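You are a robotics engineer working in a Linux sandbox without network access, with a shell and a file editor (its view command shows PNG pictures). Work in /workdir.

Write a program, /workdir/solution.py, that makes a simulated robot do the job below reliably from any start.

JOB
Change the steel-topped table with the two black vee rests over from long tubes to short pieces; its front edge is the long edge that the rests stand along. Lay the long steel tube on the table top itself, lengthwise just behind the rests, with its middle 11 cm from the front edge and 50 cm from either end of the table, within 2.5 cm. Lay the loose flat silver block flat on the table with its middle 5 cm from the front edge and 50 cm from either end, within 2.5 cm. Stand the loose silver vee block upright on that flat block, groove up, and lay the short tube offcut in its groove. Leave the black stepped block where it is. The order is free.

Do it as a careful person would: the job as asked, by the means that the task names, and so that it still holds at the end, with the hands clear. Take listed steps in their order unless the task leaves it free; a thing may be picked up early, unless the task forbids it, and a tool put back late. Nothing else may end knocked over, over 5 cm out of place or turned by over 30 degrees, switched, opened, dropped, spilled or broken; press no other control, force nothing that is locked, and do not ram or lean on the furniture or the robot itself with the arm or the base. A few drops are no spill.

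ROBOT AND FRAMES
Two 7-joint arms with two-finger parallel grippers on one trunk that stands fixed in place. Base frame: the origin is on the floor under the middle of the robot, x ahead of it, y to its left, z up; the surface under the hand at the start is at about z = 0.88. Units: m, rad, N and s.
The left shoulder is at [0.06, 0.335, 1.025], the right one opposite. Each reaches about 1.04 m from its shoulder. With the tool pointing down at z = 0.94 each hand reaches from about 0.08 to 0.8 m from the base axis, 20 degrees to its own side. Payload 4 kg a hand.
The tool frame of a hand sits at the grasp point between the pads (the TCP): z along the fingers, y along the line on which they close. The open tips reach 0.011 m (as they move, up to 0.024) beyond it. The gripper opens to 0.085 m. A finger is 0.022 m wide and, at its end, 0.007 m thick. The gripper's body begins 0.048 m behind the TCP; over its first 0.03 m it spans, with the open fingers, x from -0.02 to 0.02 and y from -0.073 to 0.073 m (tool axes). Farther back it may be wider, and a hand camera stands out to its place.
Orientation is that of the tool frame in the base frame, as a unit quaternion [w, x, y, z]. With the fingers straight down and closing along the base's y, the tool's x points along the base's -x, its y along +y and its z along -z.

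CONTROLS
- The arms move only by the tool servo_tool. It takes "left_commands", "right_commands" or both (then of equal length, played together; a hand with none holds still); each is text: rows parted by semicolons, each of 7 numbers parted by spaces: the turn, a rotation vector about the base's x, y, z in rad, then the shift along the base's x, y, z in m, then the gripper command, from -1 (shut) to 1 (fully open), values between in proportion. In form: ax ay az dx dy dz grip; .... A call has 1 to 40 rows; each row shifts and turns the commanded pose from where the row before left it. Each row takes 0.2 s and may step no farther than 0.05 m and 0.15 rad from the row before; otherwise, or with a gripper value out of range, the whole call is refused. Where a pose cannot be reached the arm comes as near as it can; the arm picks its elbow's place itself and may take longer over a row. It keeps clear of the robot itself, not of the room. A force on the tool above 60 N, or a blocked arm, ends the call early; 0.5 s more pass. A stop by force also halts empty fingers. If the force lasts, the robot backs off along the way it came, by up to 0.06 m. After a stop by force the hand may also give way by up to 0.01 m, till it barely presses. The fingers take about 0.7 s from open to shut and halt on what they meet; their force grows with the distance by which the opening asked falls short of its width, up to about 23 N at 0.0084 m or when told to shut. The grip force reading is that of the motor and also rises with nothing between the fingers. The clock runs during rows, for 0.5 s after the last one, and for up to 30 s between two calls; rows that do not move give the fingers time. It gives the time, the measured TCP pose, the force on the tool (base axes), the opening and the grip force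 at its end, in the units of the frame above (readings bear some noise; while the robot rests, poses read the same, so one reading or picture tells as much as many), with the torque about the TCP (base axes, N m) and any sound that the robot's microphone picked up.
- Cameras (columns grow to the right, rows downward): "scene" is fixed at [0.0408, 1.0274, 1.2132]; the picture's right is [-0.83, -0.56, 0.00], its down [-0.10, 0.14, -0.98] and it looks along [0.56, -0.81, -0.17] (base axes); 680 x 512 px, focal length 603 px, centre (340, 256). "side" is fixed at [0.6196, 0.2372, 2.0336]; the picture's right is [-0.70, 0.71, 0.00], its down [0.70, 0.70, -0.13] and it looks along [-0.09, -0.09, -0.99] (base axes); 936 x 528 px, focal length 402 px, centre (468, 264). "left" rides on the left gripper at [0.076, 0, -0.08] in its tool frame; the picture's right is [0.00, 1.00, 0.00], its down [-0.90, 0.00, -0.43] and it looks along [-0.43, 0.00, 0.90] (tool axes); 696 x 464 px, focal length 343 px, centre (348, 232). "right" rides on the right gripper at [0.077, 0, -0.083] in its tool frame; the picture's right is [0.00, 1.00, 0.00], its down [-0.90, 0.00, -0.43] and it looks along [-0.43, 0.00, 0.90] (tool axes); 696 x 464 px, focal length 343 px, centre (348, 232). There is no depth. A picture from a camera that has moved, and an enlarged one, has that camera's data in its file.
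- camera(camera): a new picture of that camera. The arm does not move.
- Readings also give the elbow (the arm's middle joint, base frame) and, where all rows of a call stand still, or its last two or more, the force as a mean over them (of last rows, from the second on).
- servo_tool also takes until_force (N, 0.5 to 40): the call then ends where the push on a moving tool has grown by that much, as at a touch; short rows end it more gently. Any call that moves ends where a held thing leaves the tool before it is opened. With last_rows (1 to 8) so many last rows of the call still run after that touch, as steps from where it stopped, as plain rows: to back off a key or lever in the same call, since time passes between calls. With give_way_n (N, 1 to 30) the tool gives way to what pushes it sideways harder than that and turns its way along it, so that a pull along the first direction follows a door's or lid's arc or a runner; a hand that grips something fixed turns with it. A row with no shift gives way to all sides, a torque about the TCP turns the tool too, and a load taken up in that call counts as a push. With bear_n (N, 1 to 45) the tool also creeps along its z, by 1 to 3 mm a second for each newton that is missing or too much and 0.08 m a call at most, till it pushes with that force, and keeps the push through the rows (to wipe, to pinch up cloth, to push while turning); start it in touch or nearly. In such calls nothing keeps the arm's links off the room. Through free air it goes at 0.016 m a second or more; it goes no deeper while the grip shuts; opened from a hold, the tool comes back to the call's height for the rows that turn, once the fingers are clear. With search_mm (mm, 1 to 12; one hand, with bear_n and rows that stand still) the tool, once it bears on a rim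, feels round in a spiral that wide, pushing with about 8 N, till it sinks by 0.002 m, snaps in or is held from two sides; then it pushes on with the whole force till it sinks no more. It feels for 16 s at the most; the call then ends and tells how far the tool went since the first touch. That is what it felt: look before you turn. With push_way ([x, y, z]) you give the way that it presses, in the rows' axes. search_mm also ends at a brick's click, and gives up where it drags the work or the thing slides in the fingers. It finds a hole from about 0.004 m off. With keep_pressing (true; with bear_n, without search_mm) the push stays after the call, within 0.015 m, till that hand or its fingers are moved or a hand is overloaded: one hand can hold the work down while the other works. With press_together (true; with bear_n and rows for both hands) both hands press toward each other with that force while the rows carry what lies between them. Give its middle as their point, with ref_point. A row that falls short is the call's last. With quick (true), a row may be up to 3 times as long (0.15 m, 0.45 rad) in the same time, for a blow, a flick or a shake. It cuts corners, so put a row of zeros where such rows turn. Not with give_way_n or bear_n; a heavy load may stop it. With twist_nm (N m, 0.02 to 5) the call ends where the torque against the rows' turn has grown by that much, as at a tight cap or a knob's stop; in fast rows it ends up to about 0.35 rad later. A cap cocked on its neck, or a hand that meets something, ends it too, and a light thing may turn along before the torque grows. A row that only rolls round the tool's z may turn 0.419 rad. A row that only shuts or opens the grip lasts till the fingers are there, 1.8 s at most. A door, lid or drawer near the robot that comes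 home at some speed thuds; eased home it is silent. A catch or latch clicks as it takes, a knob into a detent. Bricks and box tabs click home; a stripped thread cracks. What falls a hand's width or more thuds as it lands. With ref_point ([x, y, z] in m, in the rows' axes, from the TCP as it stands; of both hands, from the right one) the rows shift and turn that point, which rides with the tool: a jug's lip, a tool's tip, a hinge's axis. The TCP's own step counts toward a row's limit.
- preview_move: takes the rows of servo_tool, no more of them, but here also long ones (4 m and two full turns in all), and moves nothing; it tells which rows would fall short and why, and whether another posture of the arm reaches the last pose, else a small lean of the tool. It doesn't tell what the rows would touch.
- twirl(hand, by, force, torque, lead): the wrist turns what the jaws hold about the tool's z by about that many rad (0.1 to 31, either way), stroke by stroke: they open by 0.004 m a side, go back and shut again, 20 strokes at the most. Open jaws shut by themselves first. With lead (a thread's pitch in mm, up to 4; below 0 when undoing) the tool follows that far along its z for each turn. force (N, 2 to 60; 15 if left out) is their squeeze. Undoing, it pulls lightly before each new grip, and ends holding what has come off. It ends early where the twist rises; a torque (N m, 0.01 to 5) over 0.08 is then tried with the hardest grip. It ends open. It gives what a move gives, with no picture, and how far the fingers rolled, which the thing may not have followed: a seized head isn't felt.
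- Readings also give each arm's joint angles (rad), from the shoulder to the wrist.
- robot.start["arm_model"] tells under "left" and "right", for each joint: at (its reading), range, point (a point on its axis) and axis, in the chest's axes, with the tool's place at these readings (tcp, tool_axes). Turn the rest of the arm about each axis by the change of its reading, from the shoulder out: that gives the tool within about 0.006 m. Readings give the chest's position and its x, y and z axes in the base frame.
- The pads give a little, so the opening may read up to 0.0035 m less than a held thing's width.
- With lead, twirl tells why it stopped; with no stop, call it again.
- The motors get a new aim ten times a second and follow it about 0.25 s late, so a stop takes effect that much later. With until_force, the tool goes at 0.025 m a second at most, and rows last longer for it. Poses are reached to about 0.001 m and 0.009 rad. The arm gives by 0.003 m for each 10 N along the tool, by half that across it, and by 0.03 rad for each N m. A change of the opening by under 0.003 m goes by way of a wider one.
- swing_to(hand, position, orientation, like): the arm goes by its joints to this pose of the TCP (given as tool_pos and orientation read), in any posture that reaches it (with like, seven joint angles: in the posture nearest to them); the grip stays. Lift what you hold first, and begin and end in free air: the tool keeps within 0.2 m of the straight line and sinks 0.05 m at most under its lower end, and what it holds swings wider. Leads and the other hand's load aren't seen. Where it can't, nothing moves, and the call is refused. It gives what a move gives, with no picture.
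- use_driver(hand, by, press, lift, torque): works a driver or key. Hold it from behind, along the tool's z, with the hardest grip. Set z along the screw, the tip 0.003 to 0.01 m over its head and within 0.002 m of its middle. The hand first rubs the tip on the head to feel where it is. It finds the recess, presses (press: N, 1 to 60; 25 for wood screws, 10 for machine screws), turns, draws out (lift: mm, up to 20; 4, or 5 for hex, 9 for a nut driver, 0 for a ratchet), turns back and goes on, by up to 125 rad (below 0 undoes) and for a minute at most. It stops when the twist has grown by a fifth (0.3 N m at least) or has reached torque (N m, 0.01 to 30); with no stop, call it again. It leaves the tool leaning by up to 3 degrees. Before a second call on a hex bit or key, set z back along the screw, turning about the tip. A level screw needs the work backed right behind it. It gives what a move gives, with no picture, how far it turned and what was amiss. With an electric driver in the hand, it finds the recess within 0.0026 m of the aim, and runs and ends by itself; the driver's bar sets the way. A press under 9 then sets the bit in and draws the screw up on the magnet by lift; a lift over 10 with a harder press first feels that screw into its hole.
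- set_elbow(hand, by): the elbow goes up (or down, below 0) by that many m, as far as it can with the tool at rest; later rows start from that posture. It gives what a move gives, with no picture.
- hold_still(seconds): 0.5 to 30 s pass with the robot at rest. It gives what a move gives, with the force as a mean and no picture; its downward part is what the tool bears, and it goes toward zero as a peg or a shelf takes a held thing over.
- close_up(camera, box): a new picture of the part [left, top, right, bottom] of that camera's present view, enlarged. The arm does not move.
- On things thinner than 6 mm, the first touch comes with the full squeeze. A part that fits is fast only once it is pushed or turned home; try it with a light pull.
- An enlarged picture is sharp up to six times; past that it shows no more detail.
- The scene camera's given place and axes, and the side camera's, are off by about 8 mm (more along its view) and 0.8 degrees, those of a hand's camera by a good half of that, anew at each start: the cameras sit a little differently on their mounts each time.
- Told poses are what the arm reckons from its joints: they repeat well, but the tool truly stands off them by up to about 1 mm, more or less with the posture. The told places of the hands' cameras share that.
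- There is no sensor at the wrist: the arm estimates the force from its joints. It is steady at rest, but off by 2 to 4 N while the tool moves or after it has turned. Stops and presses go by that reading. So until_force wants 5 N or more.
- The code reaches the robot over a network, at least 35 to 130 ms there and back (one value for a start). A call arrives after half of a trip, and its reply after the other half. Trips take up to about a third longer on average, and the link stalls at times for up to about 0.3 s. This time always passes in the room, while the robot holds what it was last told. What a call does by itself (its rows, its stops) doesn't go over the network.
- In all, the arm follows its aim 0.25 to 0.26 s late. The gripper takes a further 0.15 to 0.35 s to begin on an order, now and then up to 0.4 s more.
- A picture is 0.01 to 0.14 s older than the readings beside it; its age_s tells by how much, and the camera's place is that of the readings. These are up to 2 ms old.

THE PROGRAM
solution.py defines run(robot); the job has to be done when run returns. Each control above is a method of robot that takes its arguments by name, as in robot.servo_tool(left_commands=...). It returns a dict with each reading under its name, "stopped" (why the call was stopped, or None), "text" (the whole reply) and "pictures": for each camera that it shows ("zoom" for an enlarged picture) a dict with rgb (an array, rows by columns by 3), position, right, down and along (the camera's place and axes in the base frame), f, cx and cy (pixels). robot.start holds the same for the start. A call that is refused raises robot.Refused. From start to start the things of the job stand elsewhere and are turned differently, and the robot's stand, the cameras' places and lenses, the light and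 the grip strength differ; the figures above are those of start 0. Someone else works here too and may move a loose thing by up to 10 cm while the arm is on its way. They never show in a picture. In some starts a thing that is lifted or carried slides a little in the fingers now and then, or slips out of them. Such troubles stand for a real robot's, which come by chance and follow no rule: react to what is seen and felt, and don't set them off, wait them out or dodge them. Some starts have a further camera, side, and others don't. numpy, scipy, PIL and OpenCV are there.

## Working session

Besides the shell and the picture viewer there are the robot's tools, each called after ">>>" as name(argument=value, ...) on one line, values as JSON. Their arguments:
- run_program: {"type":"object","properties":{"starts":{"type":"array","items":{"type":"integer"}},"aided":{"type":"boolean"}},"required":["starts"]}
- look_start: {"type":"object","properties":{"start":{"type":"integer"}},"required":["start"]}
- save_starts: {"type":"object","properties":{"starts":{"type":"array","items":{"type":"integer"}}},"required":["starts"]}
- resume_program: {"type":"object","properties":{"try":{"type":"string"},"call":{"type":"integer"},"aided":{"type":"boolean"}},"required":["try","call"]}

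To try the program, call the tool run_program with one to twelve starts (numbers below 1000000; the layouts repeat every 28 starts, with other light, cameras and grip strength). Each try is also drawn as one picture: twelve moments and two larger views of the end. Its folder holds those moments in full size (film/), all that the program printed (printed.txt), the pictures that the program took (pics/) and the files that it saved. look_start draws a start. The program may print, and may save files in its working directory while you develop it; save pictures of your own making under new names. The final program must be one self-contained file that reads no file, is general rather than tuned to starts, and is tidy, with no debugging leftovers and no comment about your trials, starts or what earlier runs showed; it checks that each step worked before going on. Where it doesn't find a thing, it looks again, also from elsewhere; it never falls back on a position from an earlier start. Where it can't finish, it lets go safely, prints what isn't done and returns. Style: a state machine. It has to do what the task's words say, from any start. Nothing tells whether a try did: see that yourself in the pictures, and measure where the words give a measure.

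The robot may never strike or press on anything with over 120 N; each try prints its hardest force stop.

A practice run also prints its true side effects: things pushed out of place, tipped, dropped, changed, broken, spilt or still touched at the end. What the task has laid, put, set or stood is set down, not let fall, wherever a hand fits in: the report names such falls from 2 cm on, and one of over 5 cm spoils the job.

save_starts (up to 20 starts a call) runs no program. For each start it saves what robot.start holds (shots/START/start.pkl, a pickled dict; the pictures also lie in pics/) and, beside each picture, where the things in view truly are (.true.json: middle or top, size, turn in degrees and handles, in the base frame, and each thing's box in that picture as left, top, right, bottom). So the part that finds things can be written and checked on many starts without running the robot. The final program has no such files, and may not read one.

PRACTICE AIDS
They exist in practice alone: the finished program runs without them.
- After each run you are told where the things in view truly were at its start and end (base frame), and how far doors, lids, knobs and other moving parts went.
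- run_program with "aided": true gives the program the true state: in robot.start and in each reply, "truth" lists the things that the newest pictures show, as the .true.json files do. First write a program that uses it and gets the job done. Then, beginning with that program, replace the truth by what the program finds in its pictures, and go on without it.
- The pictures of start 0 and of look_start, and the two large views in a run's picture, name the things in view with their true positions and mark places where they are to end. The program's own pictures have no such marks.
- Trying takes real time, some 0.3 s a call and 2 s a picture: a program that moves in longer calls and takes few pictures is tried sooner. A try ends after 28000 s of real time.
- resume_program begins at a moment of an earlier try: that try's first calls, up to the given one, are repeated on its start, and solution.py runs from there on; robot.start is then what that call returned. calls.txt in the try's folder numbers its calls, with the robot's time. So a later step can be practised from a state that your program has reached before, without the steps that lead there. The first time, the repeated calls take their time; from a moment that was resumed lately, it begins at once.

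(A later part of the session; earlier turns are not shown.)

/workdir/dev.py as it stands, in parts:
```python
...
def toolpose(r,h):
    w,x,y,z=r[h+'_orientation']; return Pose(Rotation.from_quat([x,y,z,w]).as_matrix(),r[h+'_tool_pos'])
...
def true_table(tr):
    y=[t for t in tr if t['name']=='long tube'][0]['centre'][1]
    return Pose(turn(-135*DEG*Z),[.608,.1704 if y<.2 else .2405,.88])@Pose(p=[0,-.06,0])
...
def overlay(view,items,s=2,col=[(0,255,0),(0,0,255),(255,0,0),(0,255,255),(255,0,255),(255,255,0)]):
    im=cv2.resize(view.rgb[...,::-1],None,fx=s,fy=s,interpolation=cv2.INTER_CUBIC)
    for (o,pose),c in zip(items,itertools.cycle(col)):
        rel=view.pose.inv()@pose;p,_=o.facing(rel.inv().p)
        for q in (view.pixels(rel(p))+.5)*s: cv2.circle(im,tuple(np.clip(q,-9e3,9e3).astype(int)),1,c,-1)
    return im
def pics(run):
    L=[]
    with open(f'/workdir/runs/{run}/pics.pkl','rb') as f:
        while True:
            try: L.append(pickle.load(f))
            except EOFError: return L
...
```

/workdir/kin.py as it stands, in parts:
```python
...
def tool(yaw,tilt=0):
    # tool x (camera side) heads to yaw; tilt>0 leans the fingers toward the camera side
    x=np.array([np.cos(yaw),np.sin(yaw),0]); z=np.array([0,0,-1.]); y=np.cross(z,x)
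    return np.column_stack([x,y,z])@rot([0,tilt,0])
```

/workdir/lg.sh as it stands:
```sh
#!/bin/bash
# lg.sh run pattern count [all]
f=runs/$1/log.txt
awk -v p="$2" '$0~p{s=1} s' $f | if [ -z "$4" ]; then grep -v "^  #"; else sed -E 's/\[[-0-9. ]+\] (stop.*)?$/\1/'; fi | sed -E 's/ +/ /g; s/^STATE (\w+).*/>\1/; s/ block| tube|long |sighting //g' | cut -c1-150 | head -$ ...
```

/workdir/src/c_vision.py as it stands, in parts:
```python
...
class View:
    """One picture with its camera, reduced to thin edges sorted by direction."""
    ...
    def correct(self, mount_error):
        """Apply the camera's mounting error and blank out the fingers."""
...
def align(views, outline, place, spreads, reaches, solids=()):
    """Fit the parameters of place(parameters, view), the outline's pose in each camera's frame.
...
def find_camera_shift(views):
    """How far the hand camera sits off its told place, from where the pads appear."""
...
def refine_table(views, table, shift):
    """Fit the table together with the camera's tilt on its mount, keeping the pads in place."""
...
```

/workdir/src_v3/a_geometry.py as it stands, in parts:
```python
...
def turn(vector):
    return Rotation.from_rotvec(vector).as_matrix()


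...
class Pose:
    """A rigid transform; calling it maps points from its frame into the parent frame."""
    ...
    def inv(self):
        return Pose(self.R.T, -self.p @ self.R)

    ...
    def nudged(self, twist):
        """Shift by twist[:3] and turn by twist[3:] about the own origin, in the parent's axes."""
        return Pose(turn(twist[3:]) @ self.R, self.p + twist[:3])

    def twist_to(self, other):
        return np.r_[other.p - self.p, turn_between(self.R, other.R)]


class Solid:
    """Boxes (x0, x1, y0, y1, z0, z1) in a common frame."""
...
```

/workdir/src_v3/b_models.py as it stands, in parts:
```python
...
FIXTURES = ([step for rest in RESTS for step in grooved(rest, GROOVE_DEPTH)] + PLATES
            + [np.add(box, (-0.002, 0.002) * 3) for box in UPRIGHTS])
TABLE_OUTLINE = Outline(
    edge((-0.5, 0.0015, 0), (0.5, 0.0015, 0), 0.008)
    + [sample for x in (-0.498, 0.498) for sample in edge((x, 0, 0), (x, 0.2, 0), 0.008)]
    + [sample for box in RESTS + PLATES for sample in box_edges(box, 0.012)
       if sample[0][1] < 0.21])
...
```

>>> run_program(starts=[100,101,102,103,104,105,106,107], aided=true)

```text
start 100: the program ran to its end; ended at 291 s after 175 calls; force stops 0; side effects: none; picture: runs/020_start100/film.png
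truly, at the start (base frame, m): long tube middle [0.608, 0.17, 0.919], turned -135.0 degrees; setup block middle [0.901, 0.428, 0.892], turned -86.0 degrees; vee block middle [0.281, -0.124, 0.902], turned -102.0 degrees; tube offcut middle [0.334, -0.051, 0.892], turned -135.0 degrees
truly, at the end (base frame, m): long tube middle [0.635, 0.144, 0.892], turned -135.0 degrees; transfer table top [0.615, 0.163, 0.88], turned -135.0 degrees; setup block middle [0.602, 0.177, 0.892], turned -135.0 degrees; vee block middle [0.601, 0.177, 0.927], turned -45.0 degrees; tube offcut middle [0.601, 0.177, 0.949], turned -45.0 degrees
The table is changed over.

start 101: the program ran to its end; ended at 284 s after 164 calls; force stops 0; side effects: none; picture: runs/020_start101/film.png
truly, at the start (base frame, m): long tube middle [0.608, 0.241, 0.919], turned -135.0 degrees; transfer table top [0.615, 0.233, 0.88], turned -135.0 degrees; setup block middle [0.87, 0.502, 0.892], turned -45.0 degrees; vee block middle [0.263, -0.054, 0.902], turned 65.0 degrees; tube offcut middle [0.369, -0.024, 0.892], turned 143.0 degrees
truly, at the end (base frame, m): long tube middle [0.634, 0.214, 0.892], turned -135.0 degrees; transfer table top [0.615, 0.233, 0.88], turned -135.0 degrees; setup block middle [0.602, 0.248, 0.892], turned -135.0 degrees; vee block middle [0.603, 0.247, 0.927], turned 135.0 degrees; tube offcut middle [0.603, 0.247, 0.949], turned 135.0 degrees
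The table is changed over.

start 102: the program ran to its end; ended at 228 s after 131 calls; force stops 0; side effects: none; picture: runs/020_start102/film.png
truly, at the start (base frame, m): long tube middle [0.608, 0.24, 0.919], turned -135.0 degrees; transfer table top [0.615, 0.233, 0.88], turned -135.0 degrees; setup block middle [0.863, 0.522, 0.892], turned 139.0 degrees; vee block middle [0.274, -0.059, 0.902], turned -47.0 degrees; tube offcut middle [0.334, 0.02, 0.892], turned -135.0 degrees
truly, at the end (base frame, m): long tube middle [0.635, 0.215, 0.892], turned -135.0 degrees; transfer table top [0.615, 0.233, 0.88], turned -135.0 degrees; setup block middle [0.601, 0.247, 0.892], turned 45.0 degrees; vee block middle [0.602, 0.247, 0.927], turned -45.0 degrees; tube offcut middle [0.602, 0.246, 0.949], turned -45.0 degrees
The table is changed over.

start 103: the program ran to its end; ended at 277 s after 158 calls; force stops 0; side effects: none; picture: runs/020_start103/film.png
truly, at the start (base frame, m): long tube middle [0.608, 0.24, 0.919], turned -135.0 degrees; transfer table top [0.615, 0.233, 0.88], turned -135.0 degrees; setup block middle [0.848, 0.517, 0.892], turned 110.0 degrees; vee block middle [0.39, -0.053, 0.902], turned 42.0 degrees; tube offcut middle [0.334, 0.02, 0.892], turned -135.0 degrees
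truly, at the end (base frame, m): long tube middle [0.635, 0.214, 0.892], turned -135.0 degrees; transfer table top [0.615, 0.233, 0.88], turned -135.0 degrees; setup block middle [0.601, 0.247, 0.892], turned 45.0 degrees; vee block middle [0.601, 0.248, 0.927], turned -45.0 degrees; tube offcut middle [0.601, 0.248, 0.949], turned -45.0 degrees
The table is changed over.

start 104: the program ran to its end; ended at 237 s after 134 calls; force stops 0; side effects: none; picture: runs/020_start104/film.png
truly, at the start (base frame, m): long tube middle [0.608, 0.241, 0.919], turned -135.0 degrees; transfer table top [0.615, 0.233, 0.88], turned -135.0 degrees; setup block middle [0.87, 0.531, 0.892], turned -13.0 degrees; vee block middle [0.296, -0.061, 0.902], turned 100.0 degrees; tube offcut middle [0.362, -0.015, 0.892], turned 158.0 degrees
truly, at the end (base frame, m): long tube middle [0.635, 0.214, 0.892], turned -135.0 degrees; transfer table top [0.615, 0.233, 0.88], turned -135.0 degrees; setup block middle [0.594, 0.257, 0.892], turned 45.0 degrees; vee block middle [0.596, 0.256, 0.927], turned 136.0 degrees; tube offcut middle [0.596, 0.256, 0.949], turned 136.0 degrees
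The table is changed over.

start 105: the program ran to its end; ended at 245 s after 132 calls; force stops 0; side effects: none; picture: runs/020_start105/film.png
truly, at the start (base frame, m): long tube middle [0.608, 0.17, 0.919], turned -135.0 degrees; transfer table top [0.615, 0.163, 0.88], turned -135.0 degrees; setup block middle [0.87, 0.431, 0.892], turned -45.0 degrees; vee block middle [0.38, -0.105, 0.902], turned 53.0 degrees; tube offcut middle [0.257, -0.141, 0.892], turned 84.0 degrees
truly, at the end (base frame, m): long tube middle [0.635, 0.143, 0.892], turned -135.0 degrees; transfer table top [0.615, 0.163, 0.88], turned -135.0 degrees; setup block middle [0.601, 0.176, 0.892], turned -135.0 degrees; vee block middle [0.602, 0.176, 0.927], turned 135.0 degrees; tube offcut middle [0.602, 0.176, 0.949], turned 135.0 degrees
The table is changed over.

start 106: the program ran to its end; ended at 285 s after 158 calls; force stops 0; side effects: none; picture: runs/020_start106/film.png
truly, at the start (base frame, m): long tube middle [0.608, 0.17, 0.919], turned -135.0 degrees; transfer table top [0.615, 0.163, 0.88], turned -135.0 degrees; setup block middle [0.864, 0.409, 0.892], turned -45.0 degrees; vee block middle [0.274, -0.114, 0.902], turned 35.0 degrees; tube offcut middle [0.361, -0.142, 0.892], turned 120.0 degrees
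truly, at the end (base frame, m): long tube middle [0.634, 0.143, 0.892], turned -135.0 degrees; transfer table top [0.615, 0.163, 0.88], turned -135.0 degrees; setup block middle [0.602, 0.177, 0.892], turned -135.0 degrees; vee block middle [0.602, 0.177, 0.927], turned 136.0 degrees; tube offcut middle [0.601, 0.178, 0.949], turned -44.0 degrees
The table is changed over.

start 107: the program ran to its end; ended at 239 s after 134 calls; force stops 0; side effects: none; picture: runs/020_start107/film.png
truly, at the start (base frame, m): long tube middle [0.608, 0.24, 0.919], turned -135.0 degrees; transfer table top [0.615, 0.233, 0.88], turned -135.0 degrees; setup block middle [0.865, 0.53, 0.892], turned 46.0 degrees; vee block middle [0.346, -0.049, 0.902], turned -135.0 degrees; tube offcut middle [0.334, 0.02, 0.892], turned -135.0 degrees
truly, at the end (base frame, m): long tube middle [0.635, 0.214, 0.892], turned -135.0 degrees; transfer table top [0.615, 0.233, 0.88], turned -135.0 degrees; setup block middle [0.593, 0.256, 0.892], turned 45.0 degrees; vee block middle [0.593, 0.255, 0.927], turned -45.0 degrees; tube offcut middle [0.593, 0.255, 0.949], turned -45.0 degrees
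The table is changed over.
```

```bash
cd /workdir && export OMP_NUM_THREADS=1 && python anom.py 020 | cut -c1-600; for s in 100 101; do grep -A14 "! drag" runs/020_start$s/log.txt | sed -E 's/\[[-0-9. ]+\] +(stop.*|heard.*)?$/\1/' | cut -c1-170; done
```

```text
020_start100 [1, 1, 1, 1] CHEC:tube q0.54; SEARCH:tube; ! fake _noplan() ; ! drag [-380.5   77.3   45.5] yaw 141.8 tilt 30 [ 0.01   -0. ; MOVED flat [-390.   85.   12.]->[-378.   65.   12.]; AIM:offcut err[ 3. -0. -2.] q0.93; INSP:vee q0.59
020_start101 [1, 1, 1, 1] SURV:tube err[2. 2. 2.] q0.77; SURV:flat err[4. 3. 2.] q0.73; SURV:stepped err[3. 3. 2.] q0.62; CHEC:tube err[ 2.  2. -0.] q0.84; REVI:flat err[3. 3. 2.] q0.73; REVI:stepped err[4. 3. 2.] q0.64; ! fake _noplan() ; ! drag [-359.1   54.4   45.5] yaw 147.1 tilt 30 [-0.02   -0. ; CHEC:flat err[4. 2. 2.] q0.88; MOVED flat [-372.   57.   10.]->[-395.   60.   10.]; REVI:flat err[4. 2. 2.] q0.75; REVI:stepped err[3. 3. 2.] q0.67; APPR:flat err[4. 2. 2.] q0.77; LIFT:flat err[ 3.  2. -2.] q0.96; AIM:flat err[ 4.  2. -0.] q0.97; slide flat [-5.  8.] 3deg(tilt 2 true 3); CHEC:fla
020_start102 [1, 1, 1, 1] 
020_start103 [1, 2, 1, 1] SEARCH:flat; slide flat [-6.  8.] 3deg(tilt 3 true 4)
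020_start104 [1, 1, 1, 1] REVI:offcut err[2. 1. 0.] q0.69; slide vee [-1.  5.] 1deg(tilt 1 true 0); AIM:vee err[ 1. -0. -6.] q0.92
020_start105 [1, 1, 1, 1] 
020_start106 [1, 1, 1, 2] 
020_start107 [1, 1, 1, 1] INSP:flat q0.56
! drag [-380.5   77.3   45.5] yaw 141.8 tilt 30 [ 0.01   -0.0173  0.    ]
  #90 servo 150.8 [-374.3   72.3   51.2] F [0.2, -0.2, 2.8] w 0.0 19.2 stopped in row 23 (left hand): the force on the tool changed by as much as was asked; the commanded
  #91 servo 152.2 [-373.4   71.7   51.2] F [0.3, 1.1, 1.0] w 0.0 18.8 stopped in row 4 (left hand): the force on the tool changed by as much as was asked; the commanded p
  #92 servo 155.6 [-365.4   56.7   51. ] F [2.5, 0.3, 15.1] w 0.0 18.8 
  #93 servo 157.8 [-329.9   26.3  102.6] F [1.0, 1.9, 0.2] w 0.0 21.1 
STATE CHECK flat block
  pic 23
sighting flat block [-377.1   64.    12.5] yaw 48.9 tilt 0 0.8 1.0 TRUE [-378.2   64.9   11.7] 49.0 0
STATE CHOOSE flat block
STATE REVIEW flat block
  #96 servo 161.6 [-293.1   -0.8  186.5] F [-0.5, 2.8, 0.1] w 0.0853 0.1 
  pic 24
  #99 servo 164.3 [-325.5  -89.4  166.1] F [1.7, 1.9, -1.0] w 0.0853 0.0 
  pic 25
sighting flat block [-377.2   64.1   12.5] yaw 49.0 tilt 0 0.65 2.0 TRUE [-378.2   64.9   11.7] 49.0 0
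! drag [-359.1   54.4   45.5] yaw 147.1 tilt 30 [-0.02   -0.0001  0.    ]
  #62 servo 110.9 [-351.8   50.1   50.7] F [0.4, 0.5, 1.0] w 0.0 20.7 stopped in row 23 (left hand): the force on the tool changed by as much as was asked; the commanded 
  #63 servo 112.5 [-351.4   49.9   50.7] F [1.8, -1.2, 3.7] w 0.0 21.6 stopped in row 5 (left hand): the force on the tool changed by as much as was asked; the commanded 
  #64 servo 115.9 [-370.7   51.1   50.7] F [-0.7, -2.8, 14.6] w 0.0 20.8 
  #65 servo 118.1 [-334.3   25.4  104.9] F [-1.7, -1.5, -1.1] w 0.0 22.3 
STATE CHECK flat block
  pic 14
sighting flat block [-390.7   62.6   12.5] yaw 90.1 tilt 0 0.88 1.0 TRUE [-395.    60.2   10.1] 91.0 0
STATE CHOOSE flat block
STATE REVIEW flat block
  #68 servo 122.0 [-301.1    6.6  187. ] F [0.6, 0.9, 0.8] w 0.0853 0.0 
  pic 15
  #71 servo 124.8 [-228.3   66.6  165.8] F [-0.8, 1.2, -0.6] w 0.0853 0.2 
  pic 16
sighting flat block [-390.8   62.7   12.5] yaw 90.7 tilt 0 0.75 2.0 TRUE [-395.    60.2   10.1] 91.0 0
--
! drag [451.   24.1  68.7] yaw 42.6 tilt 0 [-0.0174  0.0099  0.    ]
  #103 servo 181.2 [451.2  23.6  58.9] F [-1.4, 1.1, 0.0] w 0.0 23.4 stopped in row 25 (left hand): the force on the tool changed by as much as was asked; the commanded p
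  #104 servo 182.5 [451.   23.8  59.1] F [-1.0, 1.0, 2.9] w 0.0 23.6 stopped in row 4 (left hand): the force on the tool changed by as much as was asked; the commanded po
  #105 servo 185.9 [434.9  35.9  55.8] F [-1.1, -1.0, 16.2] w 0.0 21.3 
  #106 servo 188.0 [433.2  33.4 118.4] F [1.4, 1.1, 0.7] w 0.0 23.0 
STATE CHECK vee block
  pic 23
sighting vee block [437.   38.   22.5] yaw 32.8 tilt 0 0.8 1.0 TRUE [435.2  37.8  20.1] -147.0 0
  #108 set_e 189.7 [433.2  33.2 117.9] F [0.2, -0.7, 0.0] w 0.0 23.3 
STATE CHOOSE vee block
STATE REVIEW vee block
  #110 servo 193.5 [417.2 -33.6 212.2] F [1.4, 0.4, 0.5] w 0.0853 0.0 
  pic 24
  #113 servo 196.3 [349.9  61.6 222.5] F [0.2, 0.0, 1.6] w 0.0853 0.0 
  pic 25
```

```bash
cd /workdir && grep -E "^table|^sighting|^in hand|^left|^below" runs/020_start101/log.txt | sed -E 's/ +/ /g' | cut -c1-170 | head -40; grep -h "^table \[" runs/020*/log.txt runs/019*/log.txt runs/016*/log.txt; ./lg.sh 020_start103 "STATE GRIP flat" 32 all
```

```text
table 0.67
table [0.5652 0.2804 0.8819] 0.7 pads 0.96 [ 0.0004 0.0007 -0.0013]
sighting long tube [-0.4 59.9 38.8] yaw -0.0 tilt 0 0.77 3.6 TRUE [-2.6 58.1 37.1] 0.0 0
sighting flat block [-368.9 60.4 12.5] yaw 90.2 tilt 0 0.73 3.0 TRUE [-372.4 57.4 10.1] 90.0 0
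sighting vee block [451.6 24.2 22.5] yaw 19.8 tilt 0 0.74 3.0 TRUE [450.1 24.5 20.1] -160.0 0
sighting stepped block [-458.7 49.8 25. ] yaw -1.0 tilt 0 0.62 2.7 TRUE [-462.1 46.5 23.1] 90.0 0
sighting tube offcut [355.4 78.2 12.5] yaw 97.3 tilt 0 0.71 3.9 TRUE [353.7 77.8 10.1] -82.0 0
sighting long tube [-0.4 59. 36.2] yaw 0.0 tilt 0 0.85 0.4 TRUE [-2.6 58.1 37.1] 0.0 0
left -0.0001
sighting long tube [-0. 97.5 9.7] yaw -0.1 tilt 0 0.84 1.7 TRUE [-2. 95.6 10.1] 0.0 0
sighting flat block [-369. 60.8 12.5] yaw 90.3 tilt 0 0.73 2.0 TRUE [-372.4 57.4 10.1] 90.0 0
sighting stepped block [-458. 49.7 25. ] yaw -0.6 tilt 0 0.64 1.5 TRUE [-462.1 46.5 23.1] 90.0 0
sighting flat block [-390.7 62.6 12.5] yaw 90.1 tilt 0 0.88 1.0 TRUE [-395. 60.2 10.1] 91.0 0
sighting flat block [-390.8 62.7 12.5] yaw 90.7 tilt 0 0.75 2.0 TRUE [-395. 60.2 10.1] 91.0 0
sighting stepped block [-459.2 49.3 25. ] yaw -0.2 tilt 0 0.67 1.9 TRUE [-462.1 46.5 23.1] 90.0 0
sighting flat block [-390.9 62.3 12.5] yaw 91.1 tilt 0 0.77 1.0 TRUE [-395. 60.2 10.1] 91.0 0
in hand flat block [-342.9 48.7 32.5] yaw 90.9 tilt 0 0.96 [-0.001 -0.0001 0.0018 0. -0.004 -0. ] TRUE [-346.2 46.9 34.1] 91.0 0
in hand flat block [ 0.7 50.8 23.8] yaw -0.0 tilt 2 0.97 [-0.005 0.0001 0.0079 -0. 0.045 0. ] TRUE [-3.2 48.9 24.1] 0.0 3
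left -0.0021
sighting flat block [ 0.2 50.1 12.5] yaw 0.0 tilt 0 0.9 1.0 TRUE [-3.2 48.9 10.1] 0.0 0
sighting vee block [451. 24.1 22.5] yaw 19.7 tilt 0 0.75 2.0 TRUE [450.1 24.5 20.1] -160.0 0
sighting tube offcut [355.2 78.5 12.5] yaw 97.7 tilt 0 0.67 2.0 TRUE [353.7 77.8 10.1] -82.0 0
sighting vee block [437. 38. 22.5] yaw 32.8 tilt 0 0.8 1.0 TRUE [435.2 37.8 20.1] -147.0 0
sighting vee block [436.9 38.2 22.5] yaw 32.6 tilt 0 0.77 2.0 TRUE [435.2 37.8 20.1] -147.0 0
sighting tube offcut [358.6 78.2 12.5] yaw 97.5 tilt 0 0.7 2.0 TRUE [353.7 77.8 10.1] -82.0 0
sighting vee block [437.8 37.1 22.5] yaw 32.7 tilt 0 0.85 1.0 TRUE [435.2 37.8 20.1] -147.0 0
in hand vee block [436.5 37.7 38.5] yaw 32.6 tilt 1 0.92 [-0.0019 -0.0004 0.0033 -0. -0.0248 0. ] TRUE [434.5 40. 39.1] -147.0 0
in hand vee block [ 1. 47.9 65.7] yaw 90.4 tilt 0 0.94 [-0.0017 0.0005 0.0018 -0. 0.0214 -0. ] TRUE [-2.5 48.2 66.1] -89.0 1
below flat block [ 2.3 51.6 12.5] yaw -1.5 tilt 0 0.52 0.42 TRUE [-3.2 48.9 10.1] 0.0 0
left -0.0018
sighting vee block [ 0.4 51.3 47.5] yaw 89.9 tilt 0 0.82 1.0 TRUE [-3.2 50.3 45.1] -90.0 0
sighting tube offcut [355.5 77.9 12.5] yaw 96.7 tilt 0 0.77 2.0 TRUE [353.7 77.8 10.1] -82.0 0
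sighting tube offcut [355.9 75.8 12.5] yaw 97.1 tilt 0 0.89 1.0 TRUE [353.7 77.8 10.1] -82.0 0
in hand tube offcut [356.9 76.4 33.5] yaw 97.2 tilt 0 0.92 [-0.0013 0. -0.0006 0. -0. 0. ] TRUE [353.7 77.8 32.1] -83.0 1
in hand tube offcut [ 2.8 50.8 95.7] yaw 89.9 tilt 0 0.94 [-0.0006 -0. 0.0005 0. -0. 0. ] TRUE [-1.8 50.3 94.1] -90.0 1
below vee block [ 0.6 50.6 47.5] yaw 90.1 tilt 0 0.89 0.76 TRUE [-3.2 50.3 45.1] -90.0 0
left -0.0022
sighting tube offcut [ 0.1 51. 68.5] yaw 89.8 tilt 0 0.75 1.0 TRUE [-3.2 50.3 67.1] -90.0 3
sighting long tube [-1.4 97.5 11.9] yaw -0.0 tilt 0 0.73 1.7 TRUE [-2. 95.6 10.1] 0.0 0
sighting flat block [-1.8 50.3 12.5] yaw -0.0 tilt 0 0.71 1.7 TRUE [-3.2 48.9 10.1] 0.0 0
table [0.5647 0.2123 0.8803] 0.74 pads 0.9 [ 0.0005 -0.0018 -0.005 ]
table [0.5652 0.2804 0.8819] 0.7 pads 0.96 [ 0.0004  0.0007 -0.0013]
table [0.5661 0.2831 0.8794] 0.76 pads 0.96 [-0.0016 -0.0008  0.002 ]
table [0.5657 0.2837 0.8801] 0.76 pads 0.95 [-0.0004 -0.0009 -0.0015]
table [0.566  0.2824 0.8797] 0.74 pads 0.96 [ 0.0027  0.0021 -0.0083]
table [0.5654 0.2121 0.8801] 0.75 pads 0.93 [0.0004 0.0017 0.0083]
table [0.5658 0.2123 0.8795] 0.76 pads 0.94 [ 0.0011 -0.0016 -0.0047]
table [0.5655 0.2831 0.8797] 0.77 pads 0.92 [0.0065 0.0036 0.0037]
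table [0.5656 0.2123 0.8806] 0.78 pads 0.96 [-0.0037 -0.0031 -0.0033]
table [0.5658 0.2834 0.8783] 0.73 pads 0.93 [ 0.0019 -0.0031 -0.0058]
table [0.5661 0.2833 0.8795] 0.75 pads 0.95 [-0.0015  0.0035 -0.0074]
table [0.5657 0.2827 0.8798] 0.77 pads 0.93 [-0.0027  0.0006  0.0005]
table [0.5656 0.2123 0.8802] 0.74 pads 0.93 [ 0.0016 -0.0002  0.0017]
table [0.5653 0.2132 0.8784] 0.78 pads 0.96 [ 0.0023  0.0006 -0.0051]
table [0.5656 0.2133 0.8797] 0.74 pads 0.93 [-0.001  -0.0002 -0.0062]
table [0.5653 0.2835 0.8787] 0.77 pads 0.93 [-0.0018 -0.0005  0.0037]
table [0.5654 0.2123 0.8803] 0.75 pads 0.96 [0.0046 0.0013 0.0009]
table [0.5655 0.2123 0.8798] 0.73 pads 0.93 [-0.0013 -0.0017 -0.0022]
table [0.5657 0.2122 0.8801] 0.75 pads 0.94 [ 0.0011  0.0066 -0.001 ]
table [0.5656 0.212  0.8801] 0.73 pads 0.96 [ 0.0025 -0.0012  0.0046]
table [0.5658 0.2843 0.8801] 0.75 pads 0.93 [ 0.0002 -0.0036 -0.0025]
table [0.5654 0.2129 0.8799] 0.76 pads 0.94 [ 0.0016 -0.0019 -0.0042]
table [0.5658 0.2127 0.8792] 0.75 pads 0.92 [-0.0054  0.0005 -0.0003]
table [0.5656 0.2122 0.8804] 0.77 pads 0.92 [ 0.0005 -0.0006 -0.0016]
>GRIP  #62 servo 107.5 [-325.3 15.4 94.8] F [-0.7, 0.4, 0.0] w 0.0853 0.0 
 #63 servo 112.9 [-360.4 32.6 22.4] F [0.2, -1.2, 2.2] w 0.0853 0.0 
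 #64 servo 115.3 [-361. 32.6 21.9] F [0.7, -1.3, 1.9] w 0.0751 36.2 
>LIFT  #65 servo 117.5 [-362.8 30.9 51.2] F [-1.8, 2.5, 5.5] w 0.0299 0.1 
lifted -0.0074
>RELEASE  #66 servo 118.7 [-362.7 31.6 50.6] F [-1.1, 1.3, 5.5] w 0.0371 0.8 
 #67 servo 121.6 [-322.9 15.2 114.4] F [1.0, -1.6, 1.0] w 0.0371 0.0 
>CHECK >CHOOSE >SEARCH  #69 servo 124.5 [-277.3 11. 194. ] F [-0.6, -1.2, 1.8] w 0.0853 0.0  pic 15
 #72 servo 127.1 [-304.1 -80.6 173.9] F [1.3, 0.0, 0.1] w 0.0853 0.1  pic 16
 #75 servo 130.2 [-202.7 69.9 172.7] F [0.6, -0.5, 1.6] w 0.0853 0.1  pic 17
 #78 servo 132.8 [-238.6 -16.1 148.5] F [0.7, -0.8, 2.0] w 0.0853 0.0  pic 18
 #81 servo 135.5 [-255. -112.6 86.4] F [-0.6, -1.6, 0.9] w 0.0853 0.0  pic 19
stepped [-459.1 49.6 25. ] yaw 0.5 tilt 0 0.67 4.5 TRUE [-459.2 50.7 24.9] 90.0 0
flat [-363.6 33.5 12.5] yaw 63.8 tilt 0 0.73 5.0 TRUE [-363.1 35. 11.9] -116.0 0
>CHOOSE >APPROACH  #83 set_e 145.6 [-255. -112.6 86.4] F [0.9, -1.7, 1.1] w 0.0853 0.2 
plan flat [ 0. 50. 12.5] yaw 0.0 tilt 0 pick [-361.2 32.3 21.6] yaw 153.8 tilt 30 0.075 0.085 pull 0.0 
 #86 servo 150.9 [-325.7 14.3 91.1] F [-1.0, -0.9, 0.3] w 0.0853 0.0  pic 20
flat [-363.5 33.9 12.5] yaw 64.4 tilt 0 0.84 1.0 TRUE [-363.1 35. 11.9] -116.0 0
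```

```bash
cd /workdir && cat src/c_vision.py | sed -n 1,290p; cat dev.py
```

```text
# ---------------------------------------------------------------------------- seeing

DIRECTIONS, NOISE_LEVEL = 12, 5


def edge_kernel(angle):
    """A derivative across the direction of an edge, averaged along it."""
    y, x = np.mgrid[-6:7, -6:7]
    across, along = x * np.cos(angle) + y * np.sin(angle), y * np.cos(angle) - x * np.sin(angle)
    kernel = across * np.exp(-0.5 * (across / 0.9) ** 2 - 0.5 * (along / 2.5) ** 2)
    return (kernel / (kernel * across).sum()).astype(np.float32)


class View:
    """One picture with its camera, reduced to thin edges sorted by direction."""

    def __init__(self, picture, tool=None, opening=None):
        axes = np.column_stack([picture["right"], picture["down"], picture["along"]])
        self.told = Pose(Rotation.from_matrix(axes).as_matrix(), picture["position"])
        self.pose, self.tool, self.opening = self.told, tool, opening
        self.f, self.centre = picture["f"], np.array([picture["cx"], picture["cy"]]) - 0.5
        self.rgb = np.ascontiguousarray(picture["rgb"], np.uint8)
        self.size = np.array(self.rgb.shape[1::-1])
        self.clear = np.pad(np.ones(self.size[::-1] - 8, np.uint8), 4)
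        self.slopes = self._slopes()
        self._responses = {}

    def _slopes(self):
        """Edge strength for each direction, scaled by the picture's noise."""
        logs = np.log(self.rgb.astype(np.float32) + 30)
        image = np.dstack([logs.mean(2), logs[..., 0] - logs[..., 2]])
        slopes = np.stack([length(cv2.filter2D(image, -1, edge_kernel(i * np.pi / DIRECTIONS)))
                           for i in range(DIRECTIONS)])
        slopes *= np.clip((slopes / (slopes.max(0) + 1e-9) - 0.6) / 0.25, 0, 1)
        noise = max(1.6 * np.percentile(slopes.max(0), 35), 0.004)
        return np.minimum(slopes * (NOISE_LEVEL / noise) + 0.5, 255).astype(np.uint8)

    def correct(self, mount_error):
        """Apply the camera's mounting error and blank out the fingers."""
        self.pose = self.told @ mount_error
        fingers = Solid(finger_boxes(self.opening), self.pose.inv() @ self.tool)
        for corners in fingers.corners():
            hull = cv2.convexHull(self.pixels(corners).astype(np.int32))
            cv2.fillConvexPoly(self.clear, hull, 0)
            cv2.polylines(self.clear, [hull], True, 0, 7)
        self._responses.clear()

    def pixels(self, points):
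        return points[..., :2] / np.maximum(points[..., 2:], 0.01) * self.f + self.centre

    def cell(self, pixels):
        index = np.clip(pixels + 0.5, 0, self.size - 1).astype(np.intp)
        return index[..., 1], index[..., 0]

    def flat_index(self, x, y, z, direction=0):
        """Where points of the camera's frame fall in the flattened response to one direction."""
        scale = np.float32(self.f) / np.maximum(z, np.float32(0.01))
        width, height = self.size.tolist()
        column, row = (np.clip(side * scale + (centre + 0.5), 0, size - 1).astype(np.int32)
                       for side, centre, size in zip((x, y), self.centre.tolist(), (width, height)))
        return row * width + column + np.int32(direction * width * height)

    def shows(self, point):
        return (np.abs(self.pixels(self.pose.inv()(point)) / self.size - 0.5) < 0.5).all()

    def on_level(self, pixels, height):
        rays = np.c_[(pixels - self.centre) / self.f, np.ones(len(pixels))] @ self.pose.R.T
        return self.pose.p + rays * (height - self.pose.p[2]) / np.minimum(rays[:, 2:], -1e-3)

    def draw(self, points, tangents):
        """Pixels, normals and direction numbers of edge samples given in the camera's frame."""
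        pixels = self.pixels(points)
        along = unit(self.pixels(points + 1e-4 * tangents) - pixels)
        normals = along[:, ::-1] * (1, -1)
        directions = np.round(bearing(normals.T) * DIRECTIONS / np.pi).astype(int) % DIRECTIONS
        return pixels, normals, directions

    def response(self, spread):
        """How much an edge within `spread` pixels stands out from the clutter around it."""
        if spread not in self._responses:
            disc = cv2.getStructuringElement(cv2.MORPH_ELLIPSE, (2 * spread + 1,) * 2)
            layers = []
            for i, slope in enumerate(self.slopes / np.float32(NOISE_LEVEL)):
                angle = i * np.pi / DIRECTIONS
                step = np.round([np.sin(angle), np.cos(angle)]).astype(int)
                crest = slope >= np.maximum(*(np.roll(slope, s, (0, 1)) for s in (step, -step)))
                layer = cv2.dilate(crest * self.clear * slope ** 2 / (slope ** 2 + 2), disc)
                layer = cv2.GaussianBlur(layer, (0, 0), 0.6 * spread)
                layer -= 0.6 * cv2.blur(layer, (8 * spread + 9,) * 2)
                layers.append((100 * layer).astype(np.int8))
            self._responses[spread] = np.stack(layers)
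        return self._responses[spread]

    def nearest_edges(self, pixels, normals, directions, reach):
        """Offset along each normal to the best edge within reach, and how distinct it is."""
        steps = np.arange(-np.ceil(reach) - 1, np.ceil(reach) + 2)
        spots = np.round(pixels[:, None] + steps[:, None] * normals[:, None])
        offsets = ((spots - pixels[:, None]) * normals[:, None]).sum(2)
        profile = self.slopes[(directions[:, None], *self.cell(spots))] / NOISE_LEVEL
        middle = profile[:, 1:-1]
        crest = (middle >= profile[:, :-2]) & (middle >= profile[:, 2:])
        distinct = crest * middle ** 2 / (middle ** 2 + 1)
        merit = distinct * middle ** 0.25 * np.exp(-(steps[1:-1] / reach) ** 2)
        rows, best = np.arange(len(pixels)), merit.argmax(1)
        around = rows[:, None], best[:, None] + np.arange(3)
        weights = profile[around] ** 2 + 1e-9
        return (offsets[around] * weights).sum(1) / weights.sum(1), distinct[rows, best]


def sweep(view, outline, pose, shifts, spread):
    """Edge response of an outline at a pose for each of many shifts, all in the camera's frame."""
    points, tangents = outline.facing(pose.inv().p)
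    points = pose(points)
    directions = view.draw(points, tangents @ pose.R.T)[2]
    spots = np.float32(points.T)[:, :, None] + np.float32(shifts.T).copy()[:, None]
    return view.response(spread).take(view.flat_index(*spots, directions[:, None])).mean(0)


def best_shift(views, outline, pose, shifts, spread):
    """The highest response over all views, and the shifted pose that gives it."""
    scores = sum(sweep(view, outline, view.pose.inv() @ pose, shifts @ view.pose.R, spread)
                 for view in views)
    return scores.max(), pose.shifted(shifts[scores.argmax()])


def ranked(guesses):
    return [pose for _, pose in sorted(guesses, key=lambda guess: -guess[0])]


@dataclass
class Match:
    """The visible samples of an outline in one view, with the edges found beside them."""
    points: np.ndarray
    tangents: np.ndarray
    pixels: np.ndarray
    normals: np.ndarray
    misses: np.ndarray
    distinct: np.ndarray
    reach: float
    share: float


def match(view, outline, pose, reach, solids=()):
    """Pair an outline, posed in the camera's frame, with the edges within `reach` metres."""
    points, tangents = outline.facing(pose.inv().p)
    placed = pose(points)
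    pixels, normals, directions = view.draw(placed, tangents @ pose.R.T)
    shown = (view.clear[view.cell(pixels)] > 0) & (placed[:, 2] > 0.03)
    for solid in solids:
        shown &= ~solid.hides(view.pose(placed), view.pose.p)
    if shown.sum() < 8:
        return None
    reach = max(reach * view.f / np.median(placed[shown, 2]), 2.0)
    found = view.nearest_edges(pixels[shown], normals[shown], directions[shown], reach)
    return Match(points[shown], tangents[shown], pixels[shown], normals[shown], *found, reach,
                 shown.mean())


class Fit:
    """How well the matches of an outline bear it out."""

    def __init__(self, pairs):
        hits = np.hstack([[]] + [p.distinct * np.exp(-1.5 * (p.misses / p.reach) ** 2) for p in pairs])
        sides = np.hstack([[]] + [np.abs(pair.tangents[:, 0]) for pair in pairs]) > 0.9
        self.seen = sum(pair.share for pair in pairs)  # in whole views of the outline
        self.overall = hits.sum() / max(len(hits), 1)  # the share that lies on edges
        self.both_ways = 2 / sum(  # the same, but low unless its sides and its ends both do
            (group.sum() + 3) / (hits[group].sum() + 2 * self.overall + 1e-6)
            for group in (sides, ~sides))


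def align(views, outline, place, spreads, reaches, solids=()):
    """Fit the parameters of place(parameters, view), the outline's pose in each camera's frame.

    `spreads` are the parameters' expected sizes. Returns the parameters and their Fit.
    """
    values, prior = np.zeros(len(spreads)), np.diag(1 / np.square(spreads))
    for reach in reaches:
        rows = []
        for view in views:
            pair = match(view, outline, place(values, view), reach, solids)
            if pair:
                moved = [view.pixels(place(values + step, view)(pair.points)) - pair.pixels
                         for step in 1e-5 * np.eye(len(values))]
                rates = (np.array(moved) * pair.normals).sum(2).T / 1e-5
                rows.append(np.c_[np.c_[rates, pair.misses] / (0.4 * pair.reach), pair.distinct])
        if not rows:
            break
        rows = np.vstack(rows)
        rates, misses, distinct = rows[:, :-2], rows[:, -2], rows[:, -1]
        step = np.zeros(len(values))
        for softness in (4, 1, 1, 1):
            weighted = rates.T * distinct / (1 + (misses - rates @ step) ** 2 / softness) ** 2
            step = np.linalg.solve(weighted @ rates + prior, weighted @ misses - prior @ values)
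        values = values + step
    pairs = [match(view, outline, place(values, view), 0.0016, solids) for view in views]
    return values, Fit([pair for pair in pairs if pair])


def find_camera_shift(views):
    """How far the hand camera sits off its told place, from where the pads appear."""
    outline = pad_outline(np.mean([view.opening for view in views]))
    steps = np.arange(-0.024, 0.0241, 0.001)
    layers = [lattice(steps, steps, [depth]) for depth in np.arange(-0.036, 0.0361, 0.002)]
    scores = [sum(sweep(view, outline, view.told.inv() @ view.tool, -shifts, 2) for view in views)
              for shifts in layers]
    rough = np.vstack(layers)[np.argmax(scores)]
    fine, fit = align(
        views, outline, lambda x, view: (view.told.inv() @ view.tool).shifted(-rough - x),
        [0.003] * 3, (0.0012, 0.0008, 0.0006))
    return rough + fine, fit.overall


def table_guesses(views):
    """Take each long straight line for the table's front edge and slide the table along it."""
    slides, guesses = np.arange(-0.5, 0.5, 0.008), []
    shifts = lattice(slides, (-0.008, 0, 0.008), [0])
    lines = []
    for view in views:
        edges = cv2.Canny(cv2.GaussianBlur(view.rgb, (0, 0), 1.2), 30, 70) * view.clear
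        found = cv2.HoughLinesP(edges, 1, DEG / 2, 60, minLineLength=90, maxLineGap=8)
        for ends in () if found is None else found.reshape(-1, 2, 2):
            start, end = view.on_level(ends, NOMINAL_TABLE_HEIGHT)
            if 0.1 < length(end - start) < 1.1 and length((start + end)[:2] / 2) < 1.3:
                lines.append((length(ends[1] - ends[0]), (start + end) / 2, bearing(end - start)))
    for _, middle, heading in sorted(lines, key=lambda line: -line[0])[:40]:
        for flip in (0, np.pi):
            pose = Pose(turn((heading + flip) * Z), middle)
            if pose.inv().p[1] < 0.2:
                guesses.append(best_shift(views, TABLE_OUTLINE, pose, shifts @ pose.R.T, 4))
    return ranked(guesses)[:8]


def find_table(views):
    """The table's pose and the quality of its fit."""
    best, freedom = (None, 0.0), np.eye(6)[[0, 1, 2, 5]]
    for guess in table_guesses(views):
        values, fit = align(
            views, TABLE_OUTLINE, lambda x, view: view.pose.inv() @ guess.nudged(x @ freedom),
            (0.02, 0.02, 0.003, 0.05), (0.012, 0.008, 0.006, 0.004, 0.003),
            [Solid(FIXTURES, guess)])
        if fit.seen > 0.2 and fit.overall > best[1]:
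            best = guess.nudged(values @ freedom), fit.overall
    return best


def refine_table(views, table, shift):
    """Fit the table together with the camera's tilt on its mount, keeping the pads in place."""
    pads = views[0].told.inv()(views[0].tool.p) - shift
    freedom, steps = np.eye(6)[[0, 1, 2, 5]], np.arange(-0.027, 0.028, 0.003)
    shifts = lattice(steps, steps, (-0.005, 0, 0.005))
    table = ranked(best_shift(views, TABLE_OUTLINE, table @ Pose(turn(yaw * Z)), shifts, 3)
                   for yaw in np.arange(-1.2, 1.3, 0.3) * DEG)[0]

    def mount(values):
        tilt = turn(values[4:])
        return Pose(tilt, shift + pads - tilt @ pads)

    values, fit = align(
        views, TABLE_OUTLINE,
        lambda x, view: (view.told @ mount(x)).inv() @ table.nudged(x[:4] @ freedom),
        (0.02, 0.02, 0.005, 0.05, 0.003, 0.003, 0.003),
        (0.006, 0.005, 0.004, 0.003, 0.003, 0.002, 0.002, 0.002), [Solid(FIXTURES, table)])
    return table.nudged(values[:4] @ freedom), mount(values), fit.overall


@dataclass
class Sighting:
    pose: Pose
    quality: float
    seen: float


IN_SPACE = np.diag([0.01] * 3 + [0.3] * 3)
ON_PLANE = IN_SPACE[[0, 1, 5]]


def refine_part(part, views, guess, solids, freedom=ON_PLANE, reaches=(0.004, 0.003, 0.002),
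                ends_hidden=False):
    """Fit a part near a guess; each row of `freedom` is a twist that it may have undergone."""
    values, fit = align(
        views, part.outline, lambda x, view: view.pose.inv() @ guess.nudged(x @ freedom),
        np.ones(len(freedom)), reaches, solids)
    quality = fit.overall if ends_hidden or part is TUBE else fit.both_ways
    return Sighting(guess.nudged(values @ freedom), quality, fit.seen)


class EdgeGrid:
import glob,pickle,json,time,sys
exec(compile(''.join(open(f).read() for f in sorted(glob.glob('/workdir/src/*.py'))),'solution_all','exec'))
def truth(s):
    return {t['name']:t for f in glob.glob(f'/workdir/shots/{s}/pics/*.true.json') for t in json.load(open(f))['things']}
def toolpose(r,h):
    w,x,y,z=r[h+'_orientation']; return Pose(Rotation.from_quat([x,y,z,w]).as_matrix(),r[h+'_tool_pos'])
np.set_printoptions(suppress=True,linewidth=200)
def true_table(tr):
    y=[t for t in tr if t['name']=='long tube'][0]['centre'][1]
    return Pose(turn(-135*DEG*Z),[.608,.1704 if y<.2 else .2405,.88])@Pose(p=[0,-.06,0])
def load(run):
    L=pickle.load(open(run+'/log.pkl','rb'))
    return [View(p,toolpose(r,'left'),r['left_grip_width']) for p,r in L],[r for p,r in L]
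NAMES={'long tube':TUBE,'setup block':FLAT,'vee block':VEE,'tube offcut':OFFCUT,'step block':STEPPED}
def overlay(view,items,s=2,col=[(0,255,0),(0,0,255),(255,0,0),(0,255,255),(255,0,255),(255,255,0)]):
    im=cv2.resize(view.rgb[...,::-1],None,fx=s,fy=s,interpolation=cv2.INTER_CUBIC)
    for (o,pose),c in zip(items,itertools.cycle(col)):
        rel=view.pose.inv()@pose;p,_=o.facing(rel.inv().p)
        for q in (view.pixels(rel(p))+.5)*s: cv2.circle(im,tuple(np.clip(q,-9e3,9e3).astype(int)),1,c,-1)
    return im
def pics(run):
    L=[]
    with open(f'/workdir/runs/{run}/pics.pkl','rb') as f:
        while True:
            try: L.append(pickle.load(f))
            except EOFError: return L
import os,re
def setup(run,n=8,keep=999):
    L=pics(run)[:keep];V=[View(p,toolpose(r,'left'),r['left_grip_width']) for p,r in L];f=f'/workdir/cache/{run}.pkl'
    if not os.path.exists(f):
        shift,q=find_camera_shift(V[:4])
        for v in V[:n]: v.correct(Pose(p=shift))
        T,M,q=refine_table(V[:n],true_table(L[0][1]['truth']),shift);pickle.dump((T.R,T.p,M.R,M.p),open(f,'wb'))
    a=pickle.load(open(f,'rb'));T,M=Pose(*a[:2]),Pose(*a[2:])
    for v in V: v.correct(M)
    known={};TR=[]
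    for p,r in L:
        known={**known,**{NAMES[t['name']]:Pose(turn(t['yaw']*DEG*Z),t['centre']) for t in r['truth'] if t['name'] in NAMES}};known[STEPPED]=T@Pose(p=[-.459,.05,.025]);TR.append(known)
    return V,T,TR
```

```bash
cd /workdir && export OMP_NUM_THREADS=1 && cat > t38.py <<'E'
from dev import *
run=sys.argv[1]
L=pics(run)[:8];V=[View(p,toolpose(r,'left'),r['left_grip_width']) for p,r in L]
TT=true_table(L[0][1]['truth'])
shift,q=find_camera_shift(V[:4]);print(shift,q)
for v in V: v.correct(Pose(p=shift))
T,M,q=refine_table(V,TT,shift);print((TT.twist_to(T)*1e3).round(1),(Pose().twist_to(M)*1e3).round(1),q)
pads = V[0].told.inv()(V[0].tool.p) - shift;freedom=np.eye(6)[[0,1,2,5]]
def mount(values):
    tilt = turn(values[4:7]); return Pose(tilt, shift + pads - tilt @ pads)
for sp,re_ in ((.003,(0.006, 0.005, 0.004, 0.003, 0.003, 0.002, 0.002, 0.002)),(.008,(0.006, 0.005, 0.004, 0.003, 0.003, 0.002, 0.002, 0.002)),(.008,(0.006,.006,.005,.005, 0.005, 0.004,.004,.004, 0.003, 0.003,.003,.003, 0.002, 0.002, 0.002))):
  for base in (TT,T):
    values, fit = align(V, TABLE_OUTLINE,lambda x, view: (view.told @ mount(x)).inv() @ base.nudged(x[:4] @ freedom),(0.02, 0.02, 0.005, 0.05, sp,sp,sp),re_, [Solid(FIXTURES, base)])
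    print(sp,len(re_),(TT.twist_to(base.nudged(values[:4]@freedom))*1e3).round(1),(values[4:]*1e3).round(1),round(fit.overall,3))
for v in V: v.correct(M)
im=np.vstack([np.hstack([overlay(V[i],[(TABLE_OUTLINE,T)],1) for i in r]) for r in ((0,1),(4,7))]);cv2.imwrite('/tmp/v.png',im)
E
python t38.py 020_start101
```

```text
[ 0.00038605  0.00071214 -0.00130502] 0.9574383595974513
[-0.4 -2.5  1.9  0.   0.  -3.8] [ 0.5  1.6 -1.6  8.3 -1.7 -2. ] 0.6971941509664495
0.003 8 [-0.4 -2.4  1.8  0.   0.  -3.8] [ 8.  -1.5 -2. ] 0.701
0.003 8 [-0.4 -2.5  1.9  0.   0.  -3.8] [ 8.5 -1.7 -2.1] 0.698
0.008 8 [-0.2 -2.5  1.7  0.   0.  -3.5] [ 9.4 -1.6 -2.2] 0.705
0.008 8 [-0.2 -2.5  1.9  0.   0.  -3.6] [ 9.3 -1.7 -2.2] 0.7
0.008 15 [-0.2 -2.5  1.7  0.   0.  -3.5] [ 9.4 -1.6 -2.3] 0.705
0.008 15 [-0.2 -2.6  1.9  0.   0.  -3.6] [ 9.5 -1.6 -2.1] 0.7
```

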